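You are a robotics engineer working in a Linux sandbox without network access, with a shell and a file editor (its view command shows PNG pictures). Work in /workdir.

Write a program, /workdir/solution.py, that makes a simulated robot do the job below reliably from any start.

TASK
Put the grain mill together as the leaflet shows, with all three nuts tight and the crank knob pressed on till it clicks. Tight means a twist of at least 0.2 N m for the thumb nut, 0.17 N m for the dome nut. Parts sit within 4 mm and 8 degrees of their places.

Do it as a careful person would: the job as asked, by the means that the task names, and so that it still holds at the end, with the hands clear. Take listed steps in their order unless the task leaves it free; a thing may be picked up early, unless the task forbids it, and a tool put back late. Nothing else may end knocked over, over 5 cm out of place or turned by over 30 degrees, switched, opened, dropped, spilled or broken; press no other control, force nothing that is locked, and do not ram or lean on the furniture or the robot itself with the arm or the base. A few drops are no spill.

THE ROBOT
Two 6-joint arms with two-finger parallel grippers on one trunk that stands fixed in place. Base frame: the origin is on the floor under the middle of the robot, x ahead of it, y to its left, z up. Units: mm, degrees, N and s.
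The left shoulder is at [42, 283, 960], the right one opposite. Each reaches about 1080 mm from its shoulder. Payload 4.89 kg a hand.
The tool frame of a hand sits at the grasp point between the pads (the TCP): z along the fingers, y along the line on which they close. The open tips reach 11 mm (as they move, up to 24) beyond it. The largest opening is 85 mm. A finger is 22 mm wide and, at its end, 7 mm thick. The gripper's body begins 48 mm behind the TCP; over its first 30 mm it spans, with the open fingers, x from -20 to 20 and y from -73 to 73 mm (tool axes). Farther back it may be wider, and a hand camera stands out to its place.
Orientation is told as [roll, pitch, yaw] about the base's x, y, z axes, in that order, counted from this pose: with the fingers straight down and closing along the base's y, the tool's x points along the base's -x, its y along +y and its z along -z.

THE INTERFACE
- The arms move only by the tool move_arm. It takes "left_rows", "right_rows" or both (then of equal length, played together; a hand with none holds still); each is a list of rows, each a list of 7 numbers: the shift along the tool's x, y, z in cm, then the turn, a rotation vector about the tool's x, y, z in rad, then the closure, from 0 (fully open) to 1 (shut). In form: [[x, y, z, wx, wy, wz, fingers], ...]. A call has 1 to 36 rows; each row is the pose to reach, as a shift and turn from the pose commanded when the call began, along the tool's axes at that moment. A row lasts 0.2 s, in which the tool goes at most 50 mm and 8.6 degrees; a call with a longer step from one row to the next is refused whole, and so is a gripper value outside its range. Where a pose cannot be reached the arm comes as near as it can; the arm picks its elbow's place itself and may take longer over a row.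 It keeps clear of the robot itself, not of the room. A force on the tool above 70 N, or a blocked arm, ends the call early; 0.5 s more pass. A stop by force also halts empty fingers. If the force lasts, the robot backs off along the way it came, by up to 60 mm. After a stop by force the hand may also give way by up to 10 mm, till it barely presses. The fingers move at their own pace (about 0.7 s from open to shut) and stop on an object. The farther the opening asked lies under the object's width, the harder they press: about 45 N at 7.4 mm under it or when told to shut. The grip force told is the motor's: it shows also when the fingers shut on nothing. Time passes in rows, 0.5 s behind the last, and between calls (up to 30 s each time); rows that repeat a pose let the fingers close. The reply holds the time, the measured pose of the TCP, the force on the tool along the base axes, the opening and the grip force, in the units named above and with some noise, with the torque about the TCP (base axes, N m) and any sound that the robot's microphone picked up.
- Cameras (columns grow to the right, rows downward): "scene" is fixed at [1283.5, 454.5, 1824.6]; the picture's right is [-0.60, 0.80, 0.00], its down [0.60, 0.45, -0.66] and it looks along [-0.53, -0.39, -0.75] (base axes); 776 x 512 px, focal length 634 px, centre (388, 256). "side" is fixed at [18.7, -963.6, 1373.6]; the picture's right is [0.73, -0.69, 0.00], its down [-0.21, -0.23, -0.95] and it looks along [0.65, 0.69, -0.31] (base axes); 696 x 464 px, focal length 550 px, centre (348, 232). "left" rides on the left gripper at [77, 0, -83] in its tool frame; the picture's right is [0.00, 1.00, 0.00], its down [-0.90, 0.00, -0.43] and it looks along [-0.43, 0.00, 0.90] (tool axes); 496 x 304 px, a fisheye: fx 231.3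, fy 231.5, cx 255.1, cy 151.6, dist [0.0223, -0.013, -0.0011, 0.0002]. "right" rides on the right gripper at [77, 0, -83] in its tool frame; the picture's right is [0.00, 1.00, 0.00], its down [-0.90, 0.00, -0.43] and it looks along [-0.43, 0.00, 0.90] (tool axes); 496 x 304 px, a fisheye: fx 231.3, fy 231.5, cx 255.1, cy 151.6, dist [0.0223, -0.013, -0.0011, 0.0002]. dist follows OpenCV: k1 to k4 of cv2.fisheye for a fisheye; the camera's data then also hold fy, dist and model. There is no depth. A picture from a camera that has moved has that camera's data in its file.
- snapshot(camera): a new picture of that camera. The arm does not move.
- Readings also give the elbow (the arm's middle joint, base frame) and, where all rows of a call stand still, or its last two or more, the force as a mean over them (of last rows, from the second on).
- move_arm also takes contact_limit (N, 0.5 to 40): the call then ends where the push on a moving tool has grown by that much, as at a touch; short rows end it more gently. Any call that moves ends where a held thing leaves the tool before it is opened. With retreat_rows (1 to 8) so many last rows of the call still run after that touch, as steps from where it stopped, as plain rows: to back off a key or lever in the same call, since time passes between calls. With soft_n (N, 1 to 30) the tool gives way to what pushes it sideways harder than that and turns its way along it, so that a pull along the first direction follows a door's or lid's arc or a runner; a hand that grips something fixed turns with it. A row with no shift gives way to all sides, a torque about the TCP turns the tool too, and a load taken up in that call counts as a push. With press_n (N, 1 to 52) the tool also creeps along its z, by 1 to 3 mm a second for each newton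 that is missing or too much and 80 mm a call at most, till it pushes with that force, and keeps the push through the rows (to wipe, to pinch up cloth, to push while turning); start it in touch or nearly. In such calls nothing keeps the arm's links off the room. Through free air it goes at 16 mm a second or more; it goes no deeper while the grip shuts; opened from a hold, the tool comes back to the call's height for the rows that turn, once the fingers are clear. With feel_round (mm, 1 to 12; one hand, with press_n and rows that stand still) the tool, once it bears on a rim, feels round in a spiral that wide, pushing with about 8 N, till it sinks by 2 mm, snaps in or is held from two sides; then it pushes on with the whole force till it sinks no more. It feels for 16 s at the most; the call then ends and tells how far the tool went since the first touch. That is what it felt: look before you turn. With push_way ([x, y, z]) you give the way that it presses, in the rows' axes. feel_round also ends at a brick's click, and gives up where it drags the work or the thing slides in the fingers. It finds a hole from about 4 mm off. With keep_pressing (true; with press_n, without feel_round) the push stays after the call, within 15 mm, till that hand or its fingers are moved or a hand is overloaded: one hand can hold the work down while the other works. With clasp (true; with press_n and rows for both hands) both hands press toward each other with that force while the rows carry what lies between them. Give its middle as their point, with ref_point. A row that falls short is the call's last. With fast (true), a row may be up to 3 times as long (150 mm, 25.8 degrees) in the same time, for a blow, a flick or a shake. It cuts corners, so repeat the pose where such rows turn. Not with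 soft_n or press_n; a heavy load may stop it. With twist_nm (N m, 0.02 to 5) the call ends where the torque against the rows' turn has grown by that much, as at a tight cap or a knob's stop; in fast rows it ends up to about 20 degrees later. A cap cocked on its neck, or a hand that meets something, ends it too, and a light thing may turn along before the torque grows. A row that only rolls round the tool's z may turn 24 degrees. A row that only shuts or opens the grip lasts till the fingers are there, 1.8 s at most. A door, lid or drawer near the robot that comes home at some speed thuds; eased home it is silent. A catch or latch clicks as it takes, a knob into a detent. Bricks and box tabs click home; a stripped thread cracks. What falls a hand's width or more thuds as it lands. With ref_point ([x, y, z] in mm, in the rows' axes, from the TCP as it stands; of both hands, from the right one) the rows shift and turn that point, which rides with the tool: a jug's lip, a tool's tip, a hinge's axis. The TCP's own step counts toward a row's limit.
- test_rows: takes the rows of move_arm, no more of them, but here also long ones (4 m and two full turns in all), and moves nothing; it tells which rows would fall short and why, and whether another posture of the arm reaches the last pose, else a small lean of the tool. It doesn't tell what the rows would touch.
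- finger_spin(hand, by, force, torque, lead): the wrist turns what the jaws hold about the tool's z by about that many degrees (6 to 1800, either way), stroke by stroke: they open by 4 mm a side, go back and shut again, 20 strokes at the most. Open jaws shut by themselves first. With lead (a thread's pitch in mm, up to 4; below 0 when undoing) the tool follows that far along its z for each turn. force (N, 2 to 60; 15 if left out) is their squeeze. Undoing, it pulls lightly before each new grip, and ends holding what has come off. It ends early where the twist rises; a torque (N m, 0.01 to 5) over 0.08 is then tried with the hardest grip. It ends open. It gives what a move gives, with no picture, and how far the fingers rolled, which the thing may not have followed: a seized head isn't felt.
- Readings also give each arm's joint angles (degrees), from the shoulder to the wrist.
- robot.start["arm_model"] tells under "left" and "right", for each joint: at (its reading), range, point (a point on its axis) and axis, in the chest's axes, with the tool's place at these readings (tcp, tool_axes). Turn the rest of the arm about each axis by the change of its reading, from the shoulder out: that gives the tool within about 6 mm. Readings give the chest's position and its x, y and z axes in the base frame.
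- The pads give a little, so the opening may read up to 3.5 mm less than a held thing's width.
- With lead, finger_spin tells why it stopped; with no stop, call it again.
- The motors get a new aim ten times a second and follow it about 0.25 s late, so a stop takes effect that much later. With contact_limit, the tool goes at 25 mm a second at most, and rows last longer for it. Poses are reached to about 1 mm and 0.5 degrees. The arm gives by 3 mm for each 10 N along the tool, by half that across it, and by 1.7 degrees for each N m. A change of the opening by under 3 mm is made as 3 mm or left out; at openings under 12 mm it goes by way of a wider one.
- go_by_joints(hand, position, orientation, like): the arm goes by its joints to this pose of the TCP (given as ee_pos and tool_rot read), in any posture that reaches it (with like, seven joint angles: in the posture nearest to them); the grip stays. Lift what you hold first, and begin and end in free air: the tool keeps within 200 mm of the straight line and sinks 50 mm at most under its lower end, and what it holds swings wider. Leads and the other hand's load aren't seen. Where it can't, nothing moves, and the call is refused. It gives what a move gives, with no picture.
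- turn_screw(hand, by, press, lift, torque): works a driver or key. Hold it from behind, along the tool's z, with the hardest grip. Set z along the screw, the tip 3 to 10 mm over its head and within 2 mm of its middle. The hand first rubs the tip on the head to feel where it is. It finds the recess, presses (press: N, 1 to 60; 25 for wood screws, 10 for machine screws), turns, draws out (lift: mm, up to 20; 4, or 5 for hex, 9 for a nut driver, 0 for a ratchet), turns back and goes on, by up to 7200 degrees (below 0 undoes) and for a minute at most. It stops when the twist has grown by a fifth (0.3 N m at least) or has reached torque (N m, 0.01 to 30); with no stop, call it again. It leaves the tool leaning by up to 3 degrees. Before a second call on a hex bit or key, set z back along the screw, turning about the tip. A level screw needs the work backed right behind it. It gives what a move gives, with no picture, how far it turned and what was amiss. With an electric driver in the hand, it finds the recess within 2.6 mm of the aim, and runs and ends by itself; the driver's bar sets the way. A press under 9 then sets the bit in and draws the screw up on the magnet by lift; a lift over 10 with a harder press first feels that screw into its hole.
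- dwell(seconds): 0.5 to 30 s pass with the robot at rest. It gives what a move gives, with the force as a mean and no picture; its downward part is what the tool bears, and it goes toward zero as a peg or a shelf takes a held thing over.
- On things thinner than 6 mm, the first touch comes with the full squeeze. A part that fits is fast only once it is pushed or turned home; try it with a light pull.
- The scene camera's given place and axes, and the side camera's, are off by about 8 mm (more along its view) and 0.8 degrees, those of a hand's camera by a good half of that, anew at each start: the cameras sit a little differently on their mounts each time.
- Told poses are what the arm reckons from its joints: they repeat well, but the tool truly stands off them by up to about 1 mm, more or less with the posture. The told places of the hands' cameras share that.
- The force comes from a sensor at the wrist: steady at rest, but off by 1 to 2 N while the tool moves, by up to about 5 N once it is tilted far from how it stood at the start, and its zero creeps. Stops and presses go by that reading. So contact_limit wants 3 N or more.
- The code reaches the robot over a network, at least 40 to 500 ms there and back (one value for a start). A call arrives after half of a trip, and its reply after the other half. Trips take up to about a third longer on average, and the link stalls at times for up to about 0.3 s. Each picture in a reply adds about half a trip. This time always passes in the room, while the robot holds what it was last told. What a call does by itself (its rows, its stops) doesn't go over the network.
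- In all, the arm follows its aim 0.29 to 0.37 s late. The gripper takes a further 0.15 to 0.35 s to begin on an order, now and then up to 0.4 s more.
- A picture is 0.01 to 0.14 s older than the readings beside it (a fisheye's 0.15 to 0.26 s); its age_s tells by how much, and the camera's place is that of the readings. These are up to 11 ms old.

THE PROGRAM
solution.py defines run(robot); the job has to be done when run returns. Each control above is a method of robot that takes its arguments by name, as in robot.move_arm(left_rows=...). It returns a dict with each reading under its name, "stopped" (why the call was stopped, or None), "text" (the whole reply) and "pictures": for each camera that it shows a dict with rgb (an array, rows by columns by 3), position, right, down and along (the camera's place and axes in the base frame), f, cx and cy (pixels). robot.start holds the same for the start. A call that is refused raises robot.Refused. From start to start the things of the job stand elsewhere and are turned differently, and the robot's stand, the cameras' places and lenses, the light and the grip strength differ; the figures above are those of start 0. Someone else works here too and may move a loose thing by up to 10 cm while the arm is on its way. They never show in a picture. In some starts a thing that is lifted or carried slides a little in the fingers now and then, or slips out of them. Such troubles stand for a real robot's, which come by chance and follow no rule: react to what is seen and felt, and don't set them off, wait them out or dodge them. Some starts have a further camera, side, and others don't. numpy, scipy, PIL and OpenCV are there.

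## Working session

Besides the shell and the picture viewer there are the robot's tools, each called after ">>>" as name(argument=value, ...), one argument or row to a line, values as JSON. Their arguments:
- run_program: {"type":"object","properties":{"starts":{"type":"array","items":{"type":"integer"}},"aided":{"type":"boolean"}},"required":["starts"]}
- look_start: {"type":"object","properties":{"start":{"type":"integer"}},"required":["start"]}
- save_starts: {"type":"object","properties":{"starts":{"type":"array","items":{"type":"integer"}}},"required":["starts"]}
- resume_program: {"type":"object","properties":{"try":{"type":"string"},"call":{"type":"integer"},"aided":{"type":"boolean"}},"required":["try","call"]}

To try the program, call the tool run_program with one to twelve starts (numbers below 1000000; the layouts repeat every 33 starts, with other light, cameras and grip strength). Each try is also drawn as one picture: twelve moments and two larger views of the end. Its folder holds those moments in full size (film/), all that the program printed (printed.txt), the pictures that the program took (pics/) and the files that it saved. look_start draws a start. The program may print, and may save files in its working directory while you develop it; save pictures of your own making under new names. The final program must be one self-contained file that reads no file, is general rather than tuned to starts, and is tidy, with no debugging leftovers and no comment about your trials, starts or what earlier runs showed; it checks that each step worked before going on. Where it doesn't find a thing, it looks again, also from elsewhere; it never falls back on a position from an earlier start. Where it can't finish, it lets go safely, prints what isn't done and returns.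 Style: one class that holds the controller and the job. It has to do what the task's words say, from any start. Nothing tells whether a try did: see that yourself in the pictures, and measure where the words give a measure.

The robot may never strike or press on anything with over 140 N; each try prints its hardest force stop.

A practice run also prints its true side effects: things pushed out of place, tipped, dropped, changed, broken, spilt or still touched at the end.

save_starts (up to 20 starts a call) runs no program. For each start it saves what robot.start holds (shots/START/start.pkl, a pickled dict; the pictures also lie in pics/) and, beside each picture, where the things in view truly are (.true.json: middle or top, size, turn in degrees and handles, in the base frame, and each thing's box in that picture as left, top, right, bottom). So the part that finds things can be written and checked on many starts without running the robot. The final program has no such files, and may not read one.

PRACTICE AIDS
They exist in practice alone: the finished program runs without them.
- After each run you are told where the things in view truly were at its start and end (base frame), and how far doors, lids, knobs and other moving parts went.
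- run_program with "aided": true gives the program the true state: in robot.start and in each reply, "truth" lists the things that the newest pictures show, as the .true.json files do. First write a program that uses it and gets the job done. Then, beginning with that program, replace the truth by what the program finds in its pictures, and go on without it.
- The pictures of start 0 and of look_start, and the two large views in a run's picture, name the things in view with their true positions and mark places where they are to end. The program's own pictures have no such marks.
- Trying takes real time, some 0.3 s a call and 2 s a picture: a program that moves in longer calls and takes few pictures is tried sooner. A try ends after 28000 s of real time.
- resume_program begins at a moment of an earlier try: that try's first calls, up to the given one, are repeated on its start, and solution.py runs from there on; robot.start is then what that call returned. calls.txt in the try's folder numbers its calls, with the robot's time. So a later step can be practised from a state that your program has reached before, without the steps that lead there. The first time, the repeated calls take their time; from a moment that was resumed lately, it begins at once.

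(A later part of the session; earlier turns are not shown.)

```bash
cd /workdir && cat src/h_job.py
```

```text
    # ------------------------------------------------------------ nuts

    def upright_hand(self, point):
        return max(SIDE, key=lambda hand: reach_margin(hand, (point + 50 * UP, DOWN)))

    def hover_over(self, hand, part, opening, roll):
        """Brings an upright hand over a round part of the mill; gives the middle of the part's foot."""
        self.closure[hand] = closure_for(opening)
        self.travel({hand: upright(hand, part.pose[0] + (part.kind.height + 12) * UP, part.kind.width, roll)}, rest=3)
        views = [self.look(hand)]
        self.measure_mill(views)
        return np.append(self.measure(part, views, FIRM).pose[0][:2], part.pose[0][2])

    def straighten_spindle(self):
        """Pinches the spindle's tip from two ways, which brings it over the mill's middle if it leans."""
        tip = point_of(self.body.pose, (0, 0, 227))
        hand = self.upright_hand(tip)
        self.park(OTHER[hand])
        self.closure[hand] = closure_for(44)
        self.travel({hand: upright(hand, tip, 6, -45)})
        for angle in (90, 0):
            self.set_jaws([hand], 0)
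            self.set_jaws([hand], 44)
            self.roll(hand, angle, 22)

    def come_onto(self, hand, nut, roll=-155):
        """Sets the open fingers round a nut."""
        foot = self.hover_over(hand, nut, nut.kind.width + 9, roll)
        grip = upright(hand, foot + 4 * UP, nut.kind.width, roll)
        self.glide({hand: (np.append(grip[0][:2], self.aim[hand][0][2]), grip[1])}, 10)
        self.glide({hand: grip}, 4, contact_limit=8)
        if self.miss(hand, grip) > 4:
            raise Trouble(f"the fingers did not get round the {nut.name}")

    def stroke(self, hand, nut, angle, step, twist):
        """Takes a new grip on a nut and turns it; tells whether the twist was reached."""
        wide = closure_for(nut.kind.width + 9)
        back = -155 - self.wrist(hand)
        rows = [[0, 0, 0, 0, 0, np.radians(each), wide] for each in np.linspace(0, back, int(abs(back) / 23) + 2)]
        self.closure[hand] = 1.0
        self.command("move_arm", **{hand + "_rows": rows + [rows[-1], rows[-1][:6] + [1.0]]})
        self.track_aim(hand)
        if abs(self.opening(hand) - nut.kind.width) > 3.5:
            raise Trouble(f"the {nut.name} is not between the fingers")
        thread, start = THREADS[nut.name], self.wrist(hand)
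        stopped = self.roll(hand, angle, step, thread.pitch, twist_nm=twist)
        height = nut.seat[0][2] - thread.pitch * (self.wrist(hand) - start) / 360
        self.seat(nut, placed(*nut.seat[0][:2], max(height, thread.home)))
        return "torque" in (stopped or "")

    def run_down(self, hand, nut):
        """Spins a nut down its thread till it bears."""
        thread = THREADS[nut.name]
        for _ in range(int(360 / 315 * (nut.seat[0][2] - thread.home) / thread.pitch) + 4):
            if self.stroke(hand, nut, 315, 22, 0.16) and nut.seat[0][2] < thread.home + 1.5:
                break
        self.seat(nut, placed(*nut.seat[0][:2], thread.home))

    def touch_top(self, hand, top, opening):
        """Brings the fingertips from straight above onto a point; tells how high over it they touch."""
        self.set_jaws([hand], opening)
        self.glide({hand: (top + (tip_reach(opening) + 7) * UP, self.aim[hand][1])}, 10)
        if not self.shift(hand, -13 * UP, 1.3, contact_limit=4):
            raise Trouble("the fingertips touched nothing")
        return self.pose(hand)[0][2] - tip_reach(opening) - top[2]

    def press_tight(self, hand, nut):
        """Turns a nut on a little with the fingertips pressing on its top; gives the greatest twist felt."""
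        thread, felt = THREADS[nut.name], 0
        top = np.append(self.aim[hand][0][:2], nut.pose[0][2] + thread.bearing)
        self.set_jaws([hand], nut.kind.width + 9)
        self.glide({hand: (top + 38 * UP, self.aim[hand][1])}, 8)
        self.roll(hand, -20 - self.wrist(hand), 22)
        self.command("dwell", seconds=0.5)
        idle = self.state[hand + "_moment"][2]
        self.touch_top(hand, top, thread.opening)
        self.press(hand, 50, 6, keep_pressing=True)
        for _ in range(4):
            if felt < thread.twist:
                self.roll(hand, 9, 2.5, press_n=50, keep_pressing=True)
                felt = max(felt, self.state[hand + "_moment"][2] - idle)
        self.shift(hand, 20 * UP, 6)
        self.track_aim(hand)
        return felt

    def tighten(self, hand, nut):
        """Twists a nut tight from above, as a grip on its sides slips too early."""
        thread, felt = THREADS[nut.name], 0
        for _ in range(4):
            felt = max(felt, self.press_tight(hand, nut))
            if felt > thread.twist:
                return
        if felt < thread.tight:
            raise Trouble(f"the {nut.name} is not tight")

    def screw_on(self, name, tighten):
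        """Runs a thumb nut down, and tightens it if that is asked."""
        nut = self.parts[name]
        hand = self.upright_hand(nut.pose[0])
        self.park(OTHER[hand])
        self.come_onto(hand, nut)
        self.run_down(hand, nut)
        if tighten:
            self.tighten(hand, nut)
        self.let_go(hand)

    def block_crank(self, hand):
        """Puts shut fingers into the crank's way, so that the spindle cannot turn along; gives where it will rest."""
        bearings = SIDE[hand] * 110 + np.arange(-45.0, 46, 5)
        matrices = rot_z(bearings) @ rot_y(45) @ rot_z(180) @ DOWN
        poses = self.body.pose[0] + apply(rot_z(bearings), vec(86, 0, 203)) - tip_reach(0) * matrices[:, :, 2], matrices
        free = abs(wrap(bearings - yaw_of(self.parts["crank"].pose[1]))) > 30
        score = self.rate(hand, poses, (0,), self.blocks(), 40, free) - abs(bearings - SIDE[hand] * 110) / 30
        if score.max() == -np.inf:
            raise Trouble("the crank cannot be held")
        self.closure[hand] = 1.0
        self.travel({hand: (poses[0][score.argmax()], matrices[score.argmax()])})
        return bearings[score.argmax()] + 17

    def turn_crank_to(self, yaw):
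        """Counts the crank, and the knob if it is on, as pointing so in the mill's frame."""
        crank, knob = self.parts["crank"], self.parts["knob"]
        self.seat(crank, placed(*crank.seat[0], yaw))
        if knob.seat is not None:
            self.seat(knob, compose(crank.seat, placed(PIN, 0, 8)))

    def find_crank(self):
        crank, nut = self.parts["crank"], self.parts["dome nut"]
        views = self.inspect(self.nearest_hand(nut.pose[0]), [nut.pose[0]] * 2, 190, without=["dome nut"])
        self.measure_mill(views)
        self.measure_spin(crank, views, range(0, 360, 6))
        self.turn_crank_to(yaw_of(crank.seat[1]))

    def screw_on_dome_nut(self):
        nut = self.parts["dome nut"]
        hand = self.upright_hand(nut.pose[0])
        self.find_crank()
        self.park(hand)
        rest = self.block_crank(OTHER[hand])
        self.come_onto(hand, nut)
        self.run_down(hand, nut)
        self.tighten(hand, nut)
        self.let_go(hand)
        self.turn_crank_to(rest - yaw_of(self.body.pose[1]))
        self.park(OTHER[hand])
        self.find_crank()

    # ------------------------------------------------------------ crank, knob and tray

    def press_knob(self):
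        """Presses the knob onto its pin till it clicks."""
        knob = self.parts["knob"]
        hand = self.upright_hand(knob.pose[0])
        self.park(OTHER[hand])
        top = self.hover_over(hand, knob, 40, 0) + knob.kind.height * UP
        height = self.touch_top(hand, top, 0)
        clicked = False
        for force in (28, 42):
            if not clicked:
                self.press(hand, force, 10)
                clicked = "heard" in self.state["text"]
        self.shift(hand, 14 * UP, 8)
        self.track_aim(hand)
        if not clicked and min(height, self.touch_top(hand, top, 0)) > -1.3:
            raise Trouble("the knob did not click")
        self.seat(knob, compose(self.parts["crank"].seat, placed(PIN, 0, 8)))
        self.closure[hand] = closure_for(40)

    def set_crank(self):
        """Turns the crank by its nut till it points as the leaflet shows."""
        nut = self.parts["dome nut"]
        for left in (4, 3, 2, 1, 0):
            self.find_crank()
            off = yaw_of(self.parts["crank"].seat[1])
            if abs(off) < (3.5 if left else 7):
                return
            if left:
                hand = self.upright_hand(nut.pose[0])
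                self.park(OTHER[hand])
                self.come_onto(hand, nut, -off / 2)
                self.set_jaws([hand], 0)
                self.roll(hand, off, 8)
                self.let_go(hand)
                self.turn_crank_to(0)
                self.shift(hand, 50 * UP)
        self.undone.append("the crank does not point as in the leaflet")

    def slide_tray_in(self):
        """Takes the tray by a wall and slides it into the body, that wall's corner first, as far as the fingers allow."""
        tray = self.parts["tray"]
        self.look_at(self.body)
        hand = self.pick(tray)
        side = np.sign(inverse(self.held[hand].pose)[0][0])
        corner = side * 48, 76.8, 0

        def holding(across, depth, up, yaw):
            """The tool pose with that corner so far outward and inward from its place at the body's face."""
            place = compose(self.body.pose, placed(side * (48 + across), depth - 75, 12 + up, side * yaw))
            return self.holding_at(hand, compose(place, inverse(placed(*corner))))

        def move(across, depth, up, yaw, pace, **options):
            """Goes there; tells how deep in the corner is then."""
            self.glide({hand: holding(across, depth, up, yaw)}, pace, **options)
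            return seen_from(self.body.pose, point_of(self.held_pose(hand), corner))[1] + 75

        for _ in range(3):
            self.travel({hand: holding(-6, -16, 0, 9)}, rest=3)
            self.look(hand)
            for up in (0, 2.5, -2.5, 5, -5, 7.5):
                move(-6, -7, up, 9, 8)
                if move(-6, 10, up, 9, 1.5, contact_limit=5) < 6:
                    continue
                move(2, 10, up, 9, 3, contact_limit=6)
                move(2, 22, up, 4, 1.5, contact_limit=6)
                if any(move(0, 66, up / 2, 0, 2.5, contact_limit=limit) > least for limit, least in ((6, 55), (6, 45), (8, 32))):
                    self.release(hand)
                    self.seat(tray, placed(0, seen_from(self.body.pose, tray.pose[0])[1], 10))
                    return
                move(0, 8, up, 7, 4)
            move(-6, -16, 0, 9, 8)
        raise Trouble("the tray does not go into the body")

    def measure_tray(self):
        """Tells by sight how far the tray stands out of its home."""
        tray = self.parts["tray"]
        found = self.measure(tray, self.look_at(tray), (2, 6, 2, 4, 4, 3), spread=5)
        if found.score < 0.2:
            tray.seat, tray.pose, tray.lost_at = None, None, tray.pose[0]
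            raise Trouble("the tray is not in the body")
        self.seat(tray, placed(0, min(seen_from(self.body.pose, found.pose[0])[1], TRAY_HOME), 10))
        return TRAY_HOME - tray.seat[0][1]

    def push_tray_home(self):
        """Pushes the tray in by its knob with shut fingertips, till it stops."""
        tray, inward = self.parts["tray"], self.body.pose[1][:, 1]
        matrices = np.array([self.body.pose[1] @ rot_z(-90) @ rot_y(45) @ rot_z(spin) @ DOWN for spin in (0, 180)])
        poses = point_of(tray.pose, (0, -105, 13)) - tip_reach(0) * matrices[:, :, 2], matrices
        scores = {hand: self.rate(hand, poses, (0,), self.blocks(), 40) - np.linalg.norm(self.aim[hand][0] - poses[0][0]) / 200
                  for hand in SIDE}
        hand = max(SIDE, key=lambda hand: scores[hand].max())
        self.park(OTHER[hand])
        self.closure[hand] = 1.0
        start = poses[0][scores[hand].argmax()], matrices[scores[hand].argmax()]
        self.travel({hand: start})
        home = start[0] + (19.7 + TRAY_HOME - tray.seat[0][1]) * inward
        self.glide({hand: (home - 9 * inward, start[1])}, 4, contact_limit=6)
        for limit in (6, 8, 8):
            stopped = self.glide({hand: (home + 7 * inward, start[1])}, 1.3, contact_limit=limit)
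            short = (home - self.pose(hand)[0]) @ inward
            if short < 2.5:
                break
        self.shift(hand, -25 * inward, 10)
        self.seat(tray, placed(0, TRAY_HOME - max(short, 0), 10))
        self.closure[hand] = closure_for(40)
        if short > 2.5 or not stopped:
            raise Trouble("the tray did not come home")

    # ------------------------------------------------------------ the job

    def attempt(self, action, *arguments):
        """Does a piece of the job, starting it afresh when something goes wrong."""
        deadline = self.state["time_s"] + 900
        for left in range(5, -1, -1):
            try:
                if self.mill_lost:
                    self.find_mill_again()
                return action(*arguments)
            except (Trouble, self.robot.Refused) as trouble:
                print(trouble)
                self.come_clear()
                if not left or self.state["time_s"] > deadline:
                    raise Trouble(str(trouble)) from trouble

    def come_clear(self):
        for hand in SIDE:
            for _ in range(2):
                try:
                    self.let_go(hand)
                    self.park(hand)
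                    break
                except (Trouble, self.robot.Refused) as trouble:
                    print(trouble)

    def mount_part(self, name):
        """Puts a part in, unless it is in already, and checks that it sits."""
        part = self.parts[name]
        if part.seat is None:
            self.put_in(name)
        if name == "crank":
            self.seat(part, (part.seat[0], rot_z(yaw_of(part.seat[1])) @ rot_y(6)))
        views, seen = self.check_seat(part)
        if name == "runner stone":
            self.measure_spin(part, views, range(0, 90, 9), (vec(0, 0, 22), 9))
        if name == "knob":
            self.seat(part, placed(*seen_from(self.body.pose, seen[0])[:2], part.seat[0][2]))

    def mount_bridge(self):
        if self.parts["bridge"].seat is None:
            self.straighten_spindle()
        self.mount_part("bridge")

    def mount_thumb_nut(self, name, tighten):
        self.mount_part(name)
        self.screw_on(name, tighten)
        self.check_seat(self.parts[name])

    def mount_dome_nut(self):
        self.mount_part("dome nut")
        self.screw_on_dome_nut()
        self.check_seat(self.parts["dome nut"])

    def mount_knob(self):
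        over = point_of(self.parts["crank"].pose, (PIN, 0, 92)), DOWN
        if max(reach_margin(hand, over) for hand in SIDE) < 8:
            self.set_crank()
        self.mount_part("knob")
        self.press_knob()

    def mount_tray(self):
        if self.parts["tray"].seat is None:
            self.slide_tray_in()
        self.measure_tray()
        self.push_tray_home()
        if self.measure_tray() > 3.5:
            raise Trouble("the tray is not home")

    def pieces(self):
        """The job in the leaflet's order: what each piece does, and how."""
        def mount(*names):
            return [(f"fit the {name}", self.mount_part, name) for name in names]

        return [("find the parts", self.take_stock), ("find the body's opening", self.find_front),
                ("set the body right", self.site_mill),
                *mount("bed stone", "spring", "runner stone", "spindle", "feed cone", "casing", "hopper"),
                ("fit the bridge", self.mount_bridge),
                ("run the first thumb nut down", self.mount_thumb_nut, "first thumb nut", False),
                ("tighten the second thumb nut", self.mount_thumb_nut, "second thumb nut", True),
                ("tighten the first thumb nut", self.mount_thumb_nut, "first thumb nut", True),
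                *mount("bushing", "collar", "crank"),
                ("tighten the dome nut", self.mount_dome_nut), ("press the knob on", self.mount_knob),
                ("set the crank", self.set_crank), ("slide the tray in", self.mount_tray),
                ("check the crank", self.set_crank)]

    def run(self):
        pieces = self.pieces()
        try:
            while pieces:
                self.attempt(*pieces[0][1:])
                pieces.pop(0)
        except Trouble:
            self.undone += [piece[0] for piece in pieces]
        self.come_clear()
        print("Not done: " + "; ".join(self.undone) if self.undone else "The mill is put together.")
```

```bash
cd /workdir && cat src/x_dev.py rv.py && grep -h "gauge.*knob" runs/03[6-9]*/log.txt runs/040*/log.txt | head -120
```

```text
# ======================= DEV ONLY =======================
import pickle, time, os, traceback
TRUTH_NAMES = {'mill body':'body','mill spring':'spring','mill spindle':'spindle','stone casing':'casing','grain hopper':'hopper','mill bridge':'bridge','bronze bushing':'bushing','nylon collar':'collar','mill crank':'crank','flour tray':'tray','crank knob':'knob'}
def r1(v,d=1): return np.round(np.asarray(v,float),d).tolist()
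class Dev(MillJob):
    calls=0; out=None; trace=[]; metas=[]; seen={}; piece=0; saved=0; depth=0
    def __init__(self, robot, closure=None):
        if 'left_ee_pos' not in robot.start or robot.start.get('time_s',1)>0:
            st=dict(robot.dwell(seconds=.5)); st['pictures']={h:robot.snapshot(camera=h)['pictures'][h] for h in SIDE}; self.calls=3
            class Proxy:
                start=st
                def __getattr__(s,k): return getattr(real,k)
            real,robot=robot,Proxy()
        super().__init__(robot); self.closure.update(closure or {})
    def note(self,*a):
        if Dev.out is None: Dev.out=open('log.txt','w')
        print(f"#{self.calls} t{self.state['time_s']:.0f}",*a,file=Dev.out,flush=True)
    def command(self, control, **a):
        try:
            return super().command(control, **a)
        except self.robot.Refused as e:
            self.note('REFUSED',e); raise
        finally:
            self.calls+=1; s=self.state
            self.trace.append((self.calls,control,a,{k:v for k,v in s.items() if k not in('pictures','truth')}))
            hs=[h for h in SIDE if h+'_rows' in a]; opts={k:v for k,v in a.items() if 'rows' not in k and k!='push_way'}
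            ex=self.extra()
            if opts or s['stopped'] or ex:
                for h in hs:
                    where=seen_from(self.body.pose,self.held_pose(h)[0] if self.held[h] else self.pose(h)[0]) if self.body.pose else self.pose(h)[0]
                    self.note('    ',h[0],opts,r1(where),'F',r1(s[h+'_force']),'Mz',s[h+'_moment'][2],'op',s[h+'_opening'],s[h+'_grasp_force'],'q',round(s[h+'_joint angles'][-1]),(s['stopped'] or '').split(';')[0].replace('stopped in row','STOP').replace(' hand): the force on the tool changed by as much as was asked',')')[:90],ex)
    def extra(self):
        return ' | '.join(l for l in self.state['text'].split('\n') if l.strip() and 'stops so far' not in l and not any(l.startswith(k) for k in('time','left','right','chest','stopped')))[:200]
    def truth(self, r):
        out={}
        for t in r['truth'] if isinstance(r['truth'],list) else r['truth']['things']:
            n=TRUTH_NAMES.get(t['name'],t['name'])
            if n=='thumb nut': n='second thumb nut' if 'first thumb nut' in out else 'first thumb nut'
            out[n]=t
        return out
    def snapshot(self, hand):
        r=self.robot.snapshot(camera=hand); self.calls+=1; picture=r['pictures'][hand]
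        v=new_view(picture, compose(told_eye(picture), inverse(self.told_mount[hand])), self.opening(hand))
        T=self.truth(r) if r.get('truth') else {}; self.seen.update(T); v.call=self.calls; h=self.held[hand]
        self.metas.append(dict(call=self.calls,hand=hand,lens=v.lens,tool=v.tool,opening=v.opening,truth=T,mount=self.mount.get(hand),piece=self.piece,
                               held=h and (h.part.name,h.pose),poses={n:(p.pose,p.seat) for n,p in self.parts.items()}))
        return v
    def err(self,name,pose):
        ts=[t for n,t in self.seen.items() if PART_KINDS.get(n)==PART_KINDS[name]]
        if not ts or pose is None: return ''
        c=point_of(pose,self.parts[name].shape.centre); t=min(ts,key=lambda t:np.linalg.norm(vec(*t['centre'])-c))
        return f"err {r1(c-t['centre'])} tilt {slant(pose[1]):.0f}/{t['tilt']} yaw {yaw_of(pose[1]):.0f}/{t['yaw']:.0f}"
    def gauge(self, hold, view, mount):
        old=hold.gripped; super().gauge(hold,view,mount); c=hold.part.shape.centre
        self.note('  gauge' if hold.gripped is old else '  gauge SLID',r1(point_of(hold.pose,c)-point_of(old,c)),r1(turn_of(hold.pose[1]@old[1].T)),f'{hold.score:.2f}',self.err(hold.part.name,compose(view.tool,hold.pose)))
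    def confirm(self, part, hand):
        ok=super().confirm(part,hand)
        self.note(' confirm',part.name,ok,len(part.views),f'{match_score(part.shape,part.pose,sights_of(part.views)):.2f}',self.err(part.name,part.pose)); return ok
    def hunt(self, part, attempt):
        super().hunt(part,attempt); self.note(' HUNT',part.name,attempt,self.err(part.name,part.pose))
    def reach_for(self, part, planner):
        p=super().reach_for(part,planner)
        self.note(' plan',planner.__name__,*(p and (p.hand,f'{p.score:.1f} cost {p.grip.cost:.1f} play {p.play} tilt {slant(compose(p.start,p.grip.pose)[1]@DOWN):.0f} drop {p.grip.drop}',self.err(part.name,part.pose)) or ['NONE'])); return p
    def hang_mill(self,pose):
        a=dict(self.aim); t=time.process_time(); super().hang_mill(pose)
        self.note('  hang',[r1(self.aim[h][0]-a[h][0]) for h in SIDE],f'{time.process_time()-t:.0f}s',self.err('body',pose))
    def is_caught(self,hand,shake):
        r=super().is_caught(hand,shake); a,b=[t[3] for t in self.trace[-3:-1]]
        self.note('  caught',r,r1(np.linalg.norm(vec(*a[hand+'_ee_pos'])-b[hand+'_ee_pos'])),'of',2*shake,'dF',r1(vec(*a[hand+'_force'])-b[hand+'_force'])); return r
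    def press_tight(self,hand,nut):
        r=super().press_tight(hand,nut); self.note('  felt',nut.name,round(r,2)); return r
    def still_there(self,plan):
        r=super().still_there(plan)
        if not r: self.note('  NOT THERE')
        return r
    def measure(self, part, views, slack, focus=None, spread=3, start=None):
        f=super().measure(part,views,slack,focus,spread,start)
        if spread==3 and (start is None or part is self.body or slack[0]==2.5):
            d=compose(inverse(part.pose),f.pose); self.note('  meas',part.name,'focus' if focus else '',len(views),f'{f.score:.2f}',r1(d[0]),r1(turn_of(d[1])),self.err(part.name,f.pose))
        return f
    def measure_spin(self, part, *a):
        super().measure_spin(part,*a); self.note(' spin',part.name,round(yaw_of(part.seat[1]),1),self.err(part.name,part.pose))
    def take_stock(self):
        super().take_stock()
        for n,p in self.parts.items(): self.note(' stock',n,p.pose is not None and r1(p.pose[0],0),self.err(n,p.pose))
    def come_clear(self):
        self.note('!!!! CLEAR',traceback.format_exc(limit=0).strip()[-150:]); super().come_clear()
    def attempt(self, action, *a):
        super().attempt(action,*a); self.piece+=1; self.save(); self.dump()
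    def save(self):
        d={k:v for k,v in self.__dict__.items() if k not in('robot','state','parts','body','held')}
        d['poses']={n:(p.pose,p.seat) for n,p in self.parts.items()}
        pickle.dump(d,open(f'state_{self.piece}.pkl','wb')); self.note('   saved',self.piece,'at call',self.calls)
    def load(self, run, piece):
        import glob
        d=pickle.load(open(glob.glob(f'/workdir/runs/{run}*')[0]+f'/state_{piece}.pkl','rb'))
        for n,(pose,seat) in d.pop('poses').items(): self.parts[n].pose,self.parts[n].seat=pose,seat
        self.__dict__.update(d); self.skip=piece
    skip=0; until=99
    def pieces(self): return super().pieces()[self.skip:self.until]
    def dump(self):
        pickle.dump(self.metas,open('metas.pkl','wb')); pickle.dump(self.trace,open('trace.pkl','wb'))
"""views of a run, with the job's state as it was"""
import pickle,glob,sys,os
from dv import *
import solution
sys.modules['<run_path>']=solution
def metas(run):
    d=glob.glob(f'/workdir/runs/{run}*')[0]; M=pickle.load(open(d+'/metas.pkl','rb'))
    files=sorted(glob.glob(d+'/pics/*.png'),key=lambda f:int(os.path.basename(f).split('_')[0]))
    files=[f for f in files if 'left' in f or 'right' in f][-len(M):]
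    for m,f in zip(M,files): m['file']=f; m['dir']=d; assert m['hand'] in f,(f,m['hand'])
    return {m['call']:m for m in M}
def view(m,blank=False):
    mount=m['mount'] or pickle.load(open(sorted(glob.glob(m['dir']+'/state_*.pkl'))[0],'rb'))['mount'][m['hand']]
    v=develop(Record(rgb=np.ascontiguousarray(cv2.imread(m["file"])[...,::-1]),lens=m['lens'],tool=m['tool'],opening=m['opening']),mount); v.mount=mount; v.truth=m['truth']; v.hand=m['hand']
    if blank and m['held']: blank_out(v.clear,v,shp(m['held'][0]),compose(v.tool,m['held'][1]))
    return v
def job(m):
    j=MillJob.__new__(MillJob); d=pickle.load(open(sorted(glob.glob(m['dir']+'/state_*.pkl'))[0],'rb')); d.pop('poses'); j.__dict__.update(d)
    j.parts={name: Record(name=name, kind=KINDS[kind], look=LOOKS[kind], shape=SHAPES[kind], pose=m['poses'][name][0], seat=m['poses'][name][1], lost_at=None, was_at=[], perched=False, views=[], misses=[]) for name, kind in PART_KINDS.items()}
    j.body=j.parts['body']; j.held={h:None for h in SIDE}; return j
def draw(v,items,scale=1):
    im=cv2.resize(np.ascontiguousarray(v.rgb[...,::-1].astype(np.uint8)),None,fx=scale,fy=scale,interpolation=cv2.INTER_CUBIC)
    for (shape,pose),col in zip(items,[(0,255,0),(255,0,255),(0,255,255)]*9):
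        p,d,s=outline(shape,seen_from(pose,v.eye[0])[None])
        for x,y in (to_pixels(v.lens,v.eye,carried(pose,p[s]))+.5)*scale: cv2.circle(im,(int(x),int(y)),1,col,-1)
    return im
```

```bash
cd /workdir && cat src/e_motion.py
```

```text
class Trouble(Exception):
    """A step did not work out."""


class MillJob:
    """Controls the arms and works through the leaflet."""

    def __init__(self, robot):
        self.robot = robot
        self.state = robot.start
        self.closure = {hand: closure_for(self.opening(hand)) for hand in SIDE}
        self.aim = {hand: self.pose(hand) for hand in SIDE}
        self.aim_age = {hand: 1 for hand in SIDE}
        self.held = {hand: None for hand in SIDE}
        self.trail = {hand: [] for hand in SIDE}
        self.idle_force = {hand: 0.0 for hand in SIDE}
        self.told_mount = {hand: compose(inverse(self.pose(hand)), told_eye(robot.start["pictures"][hand])) for hand in SIDE}
        self.mount = {}
        self.parts = {name: Record(name=name, kind=KINDS[kind], look=LOOKS[kind], shape=SHAPES[kind], pose=None, seat=None,
                                   lost_at=None, was_at=[], perched=False, views=[], misses=[]) for name, kind in PART_KINDS.items()}
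        self.body = self.parts["body"]
        self.fixtures = {}
        self.mill_lost = False
        self.leeway = 0
        self.undone = []

    # ------------------------------------------------------------ readings and moves

    def command(self, control, **arguments):
        """Makes a call and tells why it was stopped; a held part that is gone is trouble."""
        self.state = getattr(self.robot, control)(**arguments)
        for hand, hold in self.held.items():
            if hold and self.opening(hand) < hold.width - min(hold.width / 2, 9):
                self.lose(hand)
                raise Trouble(f"the {hold.part.name} slipped out of the fingers")
        return self.state["stopped"]

    def lose(self, hand):
        """Counts the held part as fallen, a little way back from where the hand has come to a stop."""
        hold, place = self.held[hand], self.held_pose(hand)[0]
        back = (hold.origin[0] - place) * [1, 1, 0]
        hold.part.pose, hold.part.lost_at = None, place + unit(back) * min(0.7 * np.linalg.norm(back), 110)
        hold.part.was_at, self.held[hand] = [point_of(hold.origin, hold.part.shape.centre)], None
        for each in SIDE:
            self.track_aim(each)

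    def pose(self, hand):
        angles = self.state[hand + "_tool_rot"]
        return vec(*self.state[hand + "_ee_pos"]), Rotation.from_euler("xyz", angles, degrees=True).as_matrix() @ DOWN

    def opening(self, hand):
        return self.state[hand + "_opening"]

    def force(self, hand):
        return vec(*self.state[hand + "_force"])

    def wrist(self, hand):
        return arm_posture(hand, self.aim[hand]).roll

    def held_pose(self, hand):
        return compose(self.pose(hand), self.held[hand].pose)

    def track_aim(self, hand, aim=None):
        """Keeps the pose that a hand is told to hold, from which its next rows count.

        The joints stick a little, so the readings scatter round that pose and are averaged into it."""
        position, matrix = self.pose(hand)
        if aim is None or self.miss(hand, aim) > 3:
            self.aim[hand], self.aim_age[hand] = (position, matrix), 1
            return False
        self.aim_age[hand] = min(self.aim_age[hand] + 1, 5)
        gain = 1 / self.aim_age[hand]
        self.aim[hand] = aim[0] + gain * (position - aim[0]), aim[1] @ turn(gain * turn_of(aim[1].T @ matrix))
        return True

    def play(self, paths, **options):
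        """Sends each hand along its stack of poses, a row for each; tells why it was stopped."""
        done, total = 0, len(next(iter(paths.values()))[0])
        while done < total:
            rows = {}
            for hand, (positions, matrices) in paths.items():
                shift, matrix = compose(inverse(self.aim[hand]), (positions[done:done + 36], matrices[done:done + 36]))
                rows[hand] = np.column_stack([shift / 10, np.radians(turn_of(matrix)),
                                              np.full(len(shift), self.closure[hand])])
            if any(np.linalg.norm(row[0, :3]) > 4.95 or np.linalg.norm(row[0, 3:6]) > 0.149 for row in rows.values()):
                return "fell short"
            wide = np.max([np.linalg.norm(row[:, 3:6], axis=1) for row in rows.values()], axis=0) > 2.9
            count = int(wide.argmax()) if wide.any() else len(wide)
            stopped = self.command("move_arm", **{hand + "_rows": row[:count].tolist() for hand, row in rows.items()},
                                   **options)
            done += count
            for hand, (positions, matrices) in paths.items():
                last = done - 1
                if stopped:
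                    last = np.linalg.norm(positions - self.pose(hand)[0], axis=1).argmin()
                    way = unit(positions[-1] - self.aim[hand][0])
                    self.track_aim(hand, (positions[last] + way * (way @ (self.pose(hand)[0] - positions[last])),
                                          matrices[last]))
                else:
                    self.track_aim(hand, (positions[last], matrices[last]))
            if stopped:
                return stopped
        return None

    @staticmethod
    def paced(ways, rest):
        """Turns ways (positions, matrices, mm per row) into rows that start and end gently."""
        clocks = {}
        for hand, (positions, matrices, pace) in ways.items():
            angles = np.linalg.norm(turn_of(np.swapaxes(matrices[:-1], 1, 2) @ matrices[1:]), axis=1)
            costs = np.maximum(np.linalg.norm(np.diff(positions, axis=0), axis=1) / pace, angles / 7.5)
            clocks[hand] = np.append(0, np.cumsum(costs + 1e-6))
        longest = max(clock[-1] for clock in clocks.values())
        if longest < 1:
            speeds = [1] + [0] * rest
        else:
            speeds = [0.5] + [1] * int(np.ceil(longest - 1.2)) + [0.5, 0.2] + [0] * rest
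        share = np.cumsum(speeds) / np.sum(speeds)
        paths = {}
        for hand, (positions, matrices, _) in ways.items():
            place = np.interp(share * clocks[hand][-1], clocks[hand], np.arange(len(positions)))
            index = np.minimum(place.astype(int), len(positions) - 2)
            part = (place - index)[:, None]
            step = turn_of(np.swapaxes(matrices[index], 1, 2) @ matrices[index + 1])
            paths[hand] = (positions[index] + part * (positions[index + 1] - positions[index]),
                           matrices[index] @ turn(part * step))
        return paths

    def glide(self, goals, pace=25.0, rest=1, **options):
        """Moves the hands on straight lines, at pace mm per row."""
        ways = {hand: (np.array([self.aim[hand][0], goal[0]]), np.array([self.aim[hand][1], goal[1]]), pace)
                for hand, goal in goals.items()}
        return self.play(self.paced(ways, rest), **options)

    def shift(self, hand, by, pace=25.0, **options):
        position, matrix = self.aim[hand]
        return self.glide({hand: (position + by, matrix)}, pace, **options)

    def miss(self, hand, goal):
        position, matrix = self.pose(hand)
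        return np.linalg.norm(position - goal[0]) + np.linalg.norm(turn_of(matrix.T @ goal[1]))

    def settle(self, hand, goal):
        """Takes out what a long move leaves between a hand and its goal."""
        if self.miss(hand, goal) > 1.4:
            self.glide({hand: goal}, 10)

    def set_jaws(self, hands, opening):
        self.closure.update({hand: closure_for(opening) for hand in hands})
        self.command("move_arm", **{hand + "_rows": [[0] * 6 + [self.closure[hand]]] * 2 for hand in hands})

    def roll(self, hand, angle, step, pitch=0.0, **options):
        """Rolls the tool about its z, by step degrees a row, following a thread of this pitch."""
        angles = np.linspace(0, angle, int(abs(angle) / step) + 2)[1:]
        rows = [[0, 0, pitch * each / 3600, 0, 0, np.radians(each), self.closure[hand]] for each in angles]
        stopped = self.command("move_arm", **{hand + "_rows": rows}, **options)
        self.track_aim(hand)
        return stopped

    def press(self, hand, force, rows, **options):
        """Pushes straight down with a steady force."""
        self.bear_along(hand, force, (np.array([self.aim[hand][0]] * rows), np.array([self.aim[hand][1]] * rows)), **options)

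    def bear_along(self, hand, force, poses, **options):
        """Follows level poses while pushing straight down; the wrist's sensor reads some force in free air, too."""
        self.play({hand: poses}, press_n=float(np.clip(force + self.idle_force[hand], 1, 52)),
                  push_way=(-self.aim[hand][1].T @ UP).tolist(), **options)
        self.aim[hand] = raised(self.aim[hand], self.pose(hand)[0][2] - self.aim[hand][0][2])

    # ------------------------------------------------------------ free travel

    def blocks(self, without=()):
        """Everything that stands in the hands' way."""
        held = [hold.part.name for hold in self.held.values() if hold]
        blocks = [COUNTER_BLOCK] + [each for name, pose in self.fixtures.items() for each in part_blocks(FIXTURES[name], pose)]
        for part in self.parts.values():
            if part.pose is not None and part.name not in held and part.name not in without:
                blocks += part_blocks(part.kind, part.pose)
        return np.array(blocks)

    def tool_balls(self, hand):
        """The gripper as it is now, and what it holds."""
        hold = self.held[hand]
        balls = gripper_balls(np.clip(self.opening(hand), 0, FULL_OPENING))
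        if hold:
            return np.vstack([balls, np.column_stack([carried(hold.pose, hold.part.kind.balls[:, :3]),
                                                      hold.part.kind.balls[:, 3]])])
        return np.vstack([balls, gripper_balls(FULL_OPENING * (1 - self.closure[hand]))])

    def leg(self, hand, start, goal):
        """A way from pose to pose over everything between, upright at both ends; None if out of reach."""
        (yaw, tilt), (end_yaw, end_tilt) = split_turn(start[1] @ DOWN), split_turn(goal[1] @ DOWN)
        blocks, balls = self.blocks(), self.tool_balls(hand)
        length = np.linalg.norm((goal[0] - start[0])[:2])
        for spin in sorted(wrap(end_yaw - yaw) + vec(0, 360, -360), key=abs):
            effort = length + 2 * abs(spin) + 2 * np.linalg.norm(end_tilt - tilt)
            share = np.linspace(0, 1, int(effort / 10) + 2)
            matrices = turn(tilt + np.outer(share, end_tilt - tilt)) @ rot_z(yaw + share * spin) @ DOWN
            positions = start[0] + np.outer(share, goal[0] - start[0])
            roll = arm_posture(hand, (positions, matrices)).roll
            if abs(np.diff(roll)).max() > 90:
                continue
            centres, radii = hand_balls(hand, (positions, matrices), balls)
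            for margin in (28, 18, 10, 5):
                heights = positions[:, 2] + np.maximum(lift_needed(blocks, centres, radii + margin), 0)
                heights = (heights - effort * abs(share[:, None] - share)).max(1)
                heights = np.minimum(np.maximum.accumulate(heights), np.maximum.accumulate(heights[::-1])[::-1])
                way = np.column_stack([positions[:, :2], heights])
                if reach_margin(hand, (way, matrices)).min() > min(reach_margin(hand, start), 0) - 3:
                    pace = np.concatenate([[22], np.full(len(share) - 1, 42 if margin > 15 else 20), [22]])
                    return np.vstack([start[0], way, goal[0]]), np.concatenate([[start[1]], matrices, [goal[1]]]), pace
        return None

    def route(self, hand, goal):
        """A way to the goal: direct, or else by a pose that the hand came from or by a neutral one."""
        way = self.leg(hand, self.aim[hand], goal)
        for via in [*self.trail[hand][:-3:-1], (vec(520, 120 * SIDE[hand], 1200), DOWN)]:
            first = way is None and self.leg(hand, self.aim[hand], via)
            second = first and self.leg(hand, via, goal)
            if second:
                way = [np.concatenate([a, b[skip:]]) for a, b, skip in zip(first, second, (1, 1, 0))]
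        return way

    def travel(self, goals, rest=1):
        """Brings the hands to their goals through free air."""
        for _ in range(3):
            ways = {hand: self.route(hand, goal) for hand, goal in goals.items()}
            if any(way is None for way in ways.values()):
                raise Trouble("no free way to a pose")
            for hand in goals:
                self.trail[hand].append(self.aim[hand])
            stopped = self.play(self.paced(ways, rest))
            if stopped and stopped != "fell short" and "left the tool" not in stopped:
                raise Trouble("stopped on the way: " + stopped)
            if all(self.miss(hand, goal) < 9 for hand, goal in goals.items()):
                return
        raise Trouble("a pose was not reached")

    def park(self, hand):
        if self.miss(hand, PARKED[hand]) > 30:
            self.travel({hand: PARKED[hand]}, rest=0)

    # ------------------------------------------------------------ planning grips

    def room(self, hand, poses, openings, blocks):
        """Least distance between the gripper and the blocks; the tips may come 4 mm nearer."""
        balls = [gripper_balls(opening) for opening in openings]
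        for ball in balls:
            ball[:12, 3] -= 4
        centres, radii = hand_balls(hand, poses, np.vstack(balls))
        blocks = blocks[block_offsets(blocks, poses[0].mean(0))[0] < 330]
        return np.concatenate([gaps(blocks, centres[k:k + 64], radii).min(-1) for k in range(0, len(centres), 64)])

    def rate(self, hand, poses, openings, blocks, rise, allowed=True, leeway=0):
        """Scores tool poses by the room round the gripper and the reach up to rise over them."""
        reach = np.minimum(reach_margin(hand, poses), reach_margin(hand, raised(poses, rise)))
        score = np.full(len(reach), -np.inf)
        fine = (reach > 0) & (abs(poses[1][:, 2, 1]) < 0.45) & (poses[1][:, 2, 2] < 0.1) & allowed
        if fine.any():
            room = self.room(hand, (poses[0][fine], poses[1][fine]), openings, blocks) + leeway
            score[fine] = np.where(room > 2, 7 - 60 / np.clip(room, 1, 12) - 120 / np.minimum(reach[fine] + 10, 60), -np.inf)
        return score

    def seat_of(self, step):
        return compose(self.parts[step.on].pose, step.seat)

    def plan_grip(self, part, goals, rise, grips, misfits=0):
        """The best hand, grip and goal to take a part from where it lies, coming in from rise over the goal."""
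        kind, best = part.kind, None
        blocks = self.blocks(without=[part.name])
        pose = levelled(part.pose) if kind.round else part.pose
        starts = spun([pose, compose(pose, (kind.height * UP, DOWN))] if kind.reversible else [pose], kind.spins)
        for grip, hand, play in product(sorted(grips, key=lambda grip: grip.cost), SIDE, (kind.play, 7)):
            cost = grip.cost + (kind.play - play) / 2
            if best and best.score > -cost:
                continue
            takes, puts = compose(starts, grip.pose), compose(raised(goals, grip.drop), grip.pose)
            take = self.rate(hand, takes, (grip.width, grip.width + play), blocks, 50, leeway=self.leeway) - strain(takes[1])
            if take.max() == -np.inf:
                continue
            for position, matrix in part.misses:
                take -= 15 * (np.einsum("nij,ij->n", takes[1], matrix) > 2.8) * (np.linalg.norm(takes[0] - position, axis=1) < 16)
            put = self.rate(hand, puts, (grip.width, grip.width + 8), blocks, rise) - misfits
            roll = arm_posture(hand, takes).roll[:, None], arm_posture(hand, puts).roll
            score = take[:, None] + put - cost - (abs(roll[0] - roll[1]) + abs(roll[0]) / 2) / 120
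            i, j = np.unravel_index(score.argmax(), score.shape)
            if score[i, j] > (best.score if best else -np.inf):
                best = Record(part=part, score=score[i, j], hand=hand, grip=grip, play=play,
                              start=(starts[0][i], starts[1][i]), goal=(goals[0][j], goals[1][j]))
        return best

    def plan_step(self, part):
        step, kind = STEPS[part.name], part.kind
        return self.plan_grip(part, spun([self.seat_of(step)], kind.fits), step.rise + 2, kind.grips, kind.misfits)

    def free_places(self, part):
        """A few flat places near a part with much room round them."""
        board, blocks = self.fixtures["small board"][0], self.blocks(without=[part.name])
        spots = board + np.stack(np.meshgrid(np.arange(-70, 41, 10), np.arange(-240, 800, 10), [0]), -1).reshape(-1, 3)
        ring = spots[:, None] + circle(min(part.shape.size / 2 + 12, 45), 0, 8)
        floors = np.where(block_offsets(blocks, ring)[0] < 0, blocks[:, -1], 0).max(-1)
        spots[:, 2] = floors.max(1)
        room = np.where(blocks[:, -1] > spots[:, 2:] + 0.1, block_offsets(blocks, spots)[0], 99).min(1) - part.shape.size / 2
        fine = (spots[:, 2] < MAT + 2) & (np.ptp(floors, axis=1) < 1) & (room > 12)
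        score = np.where(fine, np.minimum(room, 45) - np.linalg.norm(spots - part.pose[0], axis=1) / 25, -np.inf)
        places = []
        while len(places) < 3 and score.max() > -np.inf:
            places.append(spots[score.argmax()])
            score[np.linalg.norm(spots - places[-1], axis=1) < 90] = -np.inf
        return places

    def plan_move(self, part):
        """A grip that takes a part to a free place, upright or else lying, from where it can go to its seat."""
        kind, places, step = part.kind, self.free_places(part), STEPS[part.name]
        due = step.on == "body" or self.parts[step.on].seat is not None
        attitudes = [([np.eye(3)], kind.spins)] if kind.round else [(yaws(30), [0])]
        if kind.round and kind.spare_grips:
            attitudes.append((yaws(45, 271, 90) @ rot_y(90), (0, 180)))
        for matrices, spins in attitudes:
            goals = [(place + resting_offset(part.shape, matrix), matrix) for place in places for matrix in matrices]
            goals = [goal for goal in goals if not due or self.plan_step(Record(**{**vars(part), "pose": goal}))]
            plan = goals and self.plan_grip(part, spun(goals, spins), 40, [*kind.grips, *kind.spare_grips])
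            if plan:
                return plan
        return None
```

```bash
cd /workdir && for f in runs/03[0-9]*/log.txt runs/040*/log.txt; do awk -v f=$f '/== /{on=($0~/mount_knob/)} on&&/gauge/{s=s" | "$0} END{if(s)print f, s}' $f; done | sed 's/runs\///; s/\/log.txt//; s/t[0-9]* *gauge//g' | cut -c1-330 | head -70
```

```text
032_start12  | #610  [-0.0, -0.1, -0.1] [0.7, -0.8, -0.0] 0.42 err [-0.5, -0.7, 0.1] tilt 1/2 yaw 37/-56 | #612  [0.0, -0.1, -0.1] [0.8, -0.5, -0.0] 0.44 err [-0.8, -0.0, -0.6] tilt 1/3 yaw 37/-56
033_start66  | #615  [-0.2, 0.1, -0.1] [0.1, 0.4, -0.1] 0.37  | #617  [-0.1, 0.0, -0.0] [0.1, 0.0, -0.1] 0.39 
033_start68  | #582  [0.1, -0.0, 0.0] [0.6, 0.0, -0.2] 0.32  | #584  [0.2, -0.0, 0.2] [0.6, 0.1, -0.2] 0.39 
033_start69  | #516  [0.1, -0.1, 0.2] [0.3, -1.1, -0.1] 0.42  | #518  [0.2, -0.1, 0.2] [0.0, -0.8, -0.0] 0.37 
033_start76  | #485  [-0.2, -0.0, -0.3] [-0.3, -0.4, -0.5] 0.35  | #487  [-0.1, 0.1, -0.2] [-0.1, -0.8, -0.2] 0.33 
034_start107  | #624  [-0.0, 0.1, -0.1] [-0.2, 1.2, -0.6] 0.30  | #626  [0.1, 0.1, 0.0] [-0.3, 1.2, -1.1] 0.41  | #628  [0.1, 0.2, 0.1] [-0.2, 1.3, -0.7] 0.41 
034_start113  | #607  [0.1, -0.0, 0.1] [-0.1, 0.3, -0.0] 0.44  | #609  [0.1, -0.1, 0.1] [0.0, 0.2, -0.0] 0.45 
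034_start115  | #504  [0.0, 0.2, 0.1] [-0.2, -0.4, 0.2] 0.55  | #506  [0.1, 0.1, 0.1] [-0.3, -0.4, 0.3] 0.51 
034_start117  | #561  [-0.0, -0.0, -0.1] [-0.2, 0.1, -0.6] 0.43  | #563  [-0.0, -0.1, -0.1] [-0.3, -0.1, -1.2] 0.47 
034_start120  | #485  [0.1, 0.0, 0.1] [-0.8, -0.9, 0.2] 0.40  | #487  [0.1, 0.0, 0.1] [0.2, -0.8, -0.0] 0.43 
034_start122  | #524  [0.0, -0.1, -0.0] [0.1, 0.2, 0.2] 0.39  | #526  [0.0, 0.1, -0.0] [-0.1, 0.2, -0.3] 0.45  | #528  [0.2, -0.1, 0.1] [-0.1, 0.1, -0.2] 0.43 
036_start110  | #542  [0.0, 0.0, -0.1] [-0.1, 0.5, -0.4] 0.36  | #544  [0.0, 0.1, -0.1] [0.0, 0.0, 0.1] 0.30  | #546  [0.1, 0.1, 0.0] [-0.1, 0.4, -0.3] 0.41 
036_start121  | #578  [-0.0, 0.0, 0.0] [0.3, 0.2, -0.3] 0.56  | #580  [-0.1, 0.1, 0.0] [0.3, 0.1, -0.3] 0.58  | #599  [0.1, 0.1, 0.1] [0.6, 0.2, 0.0] 0.34  | #601  [0.1, 0.1, 0.1] [0.3, 0.4, 0.0] 0.35 
036_start133  | #512  SLID [-2.0, -0.0, 0.4] [-0.1, -0.4, -0.3] 0.35  | #514  [-0.2, 0.3, -0.2] [-0.3, -0.3, -1.1] 0.44  | #516  [-0.0, 0.1, -0.1] [-0.2, -0.1, -0.6] 0.33 
036_start138  | #554  [0.1, -0.1, 0.0] [0.1, -0.0, 0.2] 0.38  | #556  [0.1, -0.0, 0.1] [0.1, -0.6, 0.1] 0.38  | #558  [0.1, 0.1, 0.1] [0.3, 0.0, 0.6] 0.36 
036_start149  | #510  [-0.0, 0.2, -0.1] [0.1, -0.7, 0.0] 0.45  | #512  [-0.0, 0.3, -0.1] [-0.7, -0.3, 0.0] 0.38 
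036_start151  | #507  [-0.0, 0.1, 0.0] [-0.1, -0.8, 0.0] 0.41  | #509  [0.1, 0.1, 0.1] [0.1, -0.5, 0.0] 0.42 
036_start158  | #519  [0.2, 0.0, 0.2] [0.5, -1.3, -0.1] 0.27  | #521  [0.2, -0.0, 0.2] [0.8, -1.3, -0.2] 0.22  | #544  [0.0, -0.0, 0.1] [0.1, -0.7, 0.0] 0.34  | #546  [-0.0, 0.1, 0.1] [-0.8, -0.9, 0.0] 0.36 
036_start160  | #505  [-0.1, -0.1, -0.2] [-0.1, 0.6, -0.4] 0.48  | #507  [-0.0, -0.1, -0.2] [-0.1, -0.1, -0.3] 0.47  | #509  [-0.1, -0.1, -0.2] [0.0, 0.6, 0.1] 0.43 
036_start163  | #496  [0.2, 0.0, 0.2] [-1.2, -1.1, -0.0] 0.16  | #498  [0.2, 0.2, 0.2] [-0.1, -1.3, 0.0] 0.23  | #520  [0.2, 0.1, 0.1] [-0.1, 0.8, 0.0] 0.37  | #522  [0.1, -0.1, 0.1] [-0.1, 0.4, -0.0] 0.37 
036_start164  | #612  [0.1, -0.0, 0.1] [-0.1, 0.4, -0.1] 0.27  | #614  SLID [-0.6, -0.1, 1.9] [0.1, 1.2, 0.1] 0.33  | #616  [0.1, -0.0, 0.1] [0.2, 0.3, 0.3] 0.39 
037_start160  | #526  [-0.1, 0.0, -0.2] [-0.3, 0.3, -1.1] 0.41  | #528  [-0.1, -0.1, -0.2] [-0.2, -0.0, -0.8] 0.37  | #530  [-0.1, -0.1, -0.3] [-0.1, -0.1, -0.5] 0.40 
037_start169  | #489  SLID [-2.0, -0.0, 0.4] [0.1, -0.5, 0.3] 0.41  | #491  [0.0, 0.0, -0.0] [-0.0, -0.6, -0.1] 0.44  | #493  [0.1, 0.0, 0.0] [-0.1, -0.3, -0.2] 0.45 
037_start172  | #523  [-0.0, 0.0, -0.1] [0.0, -0.6, 0.0] 0.43  | #525  [-0.1, 0.0, -0.1] [-0.3, -0.7, -0.0] 0.43 
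037_start174  | #511  [-0.1, 0.1, -0.1] [-1.2, -0.6, 0.0] 0.49  | #513  [-0.1, 0.0, -0.2] [-1.0, -0.2, -0.0] 0.39 
037_start177  | #523  [-0.1, -0.0, -0.1] [0.2, -1.0, -0.0] 0.34  | #525  [-0.1, 0.1, -0.2] [-0.9, -0.9, 0.0] 0.35 
037_start185  | #507  [-0.1, 0.0, -0.2] [0.1, 0.9, 0.1] 0.30  | #509  [0.0, -0.1, -0.0] [-0.2, 0.0, -0.4] 0.31 
037_start189  | #525  [-0.2, 0.0, -0.3] [-0.0, -0.6, 0.0] 0.36  | #527  [-0.2, -0.1, -0.2] [0.0, -0.4, 0.1] 0.29  | #529  [-0.2, 0.0, -0.2] [0.2, -0.3, 0.3] 0.29 
037_start192  | #491  [0.1, 0.1, 0.1] [0.6, -0.3, 0.0] 0.44  | #493  [0.1, 0.2, 0.1] [-0.1, -0.3, 0.0] 0.43 
040_start330  | #573  [0.1, -0.0, 0.1] [-0.0, -0.4, 0.0] 0.42  | #575  [0.1, -0.0, 0.0] [-0.0, -0.1, 0.0] 0.44 
040_start332  | #553  [-0.2, 0.1, -0.1] [-0.3, -0.0, 0.3] 0.50  | #555  [-0.2, 0.1, -0.2] [-0.4, -0.1, 0.4] 0.48 
040_start333  | #612  [-0.0, -0.0, -0.0] [-0.4, -0.1, -0.1] 0.15  | #614  [-0.0, 0.0, -0.0] [-0.3, 0.0, -0.1] 0.14  | #653  [-0.0, -0.1, -0.0] [-0.3, 0.1, -0.2] 0.25  | #655  SLID [2.7, -0.0, 0.4] [0.1, 14.1, 0.0] 0.34  | #657  [-0.0, -0.0, -0.1] [-0.5, -0.2, -0.2] 0.33 
040_start338  | #593  [-0.0, 0.1, -0.1] [-0.1, 0.2, -0.2] 0.38  | #595  [-0.1, 0.0, -0.1] [-0.0, 0.0, -0.2] 0.46  | #597  [0.0, 0.0, -0.0] [0.0, 0.2, 0.1] 0.44 
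040_start340  | #539  [-0.1, -0.1, -0.1] [0.1, 1.8, 0.1] 0.30  | #541  [0.0, -0.1, -0.0] [-0.3, 1.6, -0.5] 0.39  | #543  [-0.0, -0.1, -0.1] [-0.2, 1.5, -0.3] 0.30 
040_start346  | #547  [-0.1, 0.0, -0.1] [0.1, 0.1, -0.1] 0.58  | #549  [-0.1, 0.0, -0.1] [0.1, 0.2, -0.1] 0.59 
040_start351  | #618  [0.3, 0.0, 0.3] [-0.7, -0.5, 0.2] 0.31  | #620  [0.1, 0.1, 0.1] [-0.8, -0.0, 0.2] 0.35 
040_start352  | #606  [0.1, 0.1, 0.0] [-0.2, -0.3, 0.2] 0.50  | #608  [-0.0, 0.1, 0.0] [-0.2, -0.0, 0.2] 0.50 
040_start355  | #578  [-0.0, 0.2, -0.1] [-0.2, -0.1, 0.2] 0.43  | #580  [-0.1, 0.2, -0.1] [-0.2, -0.1, 0.2] 0.45 
040_start359  | #569  [0.2, -0.0, 0.2] [0.3, -0.0, -0.0] 0.34  | #571  [0.2, -0.0, 0.2] [-0.3, -0.2, -0.0] 0.29 
```

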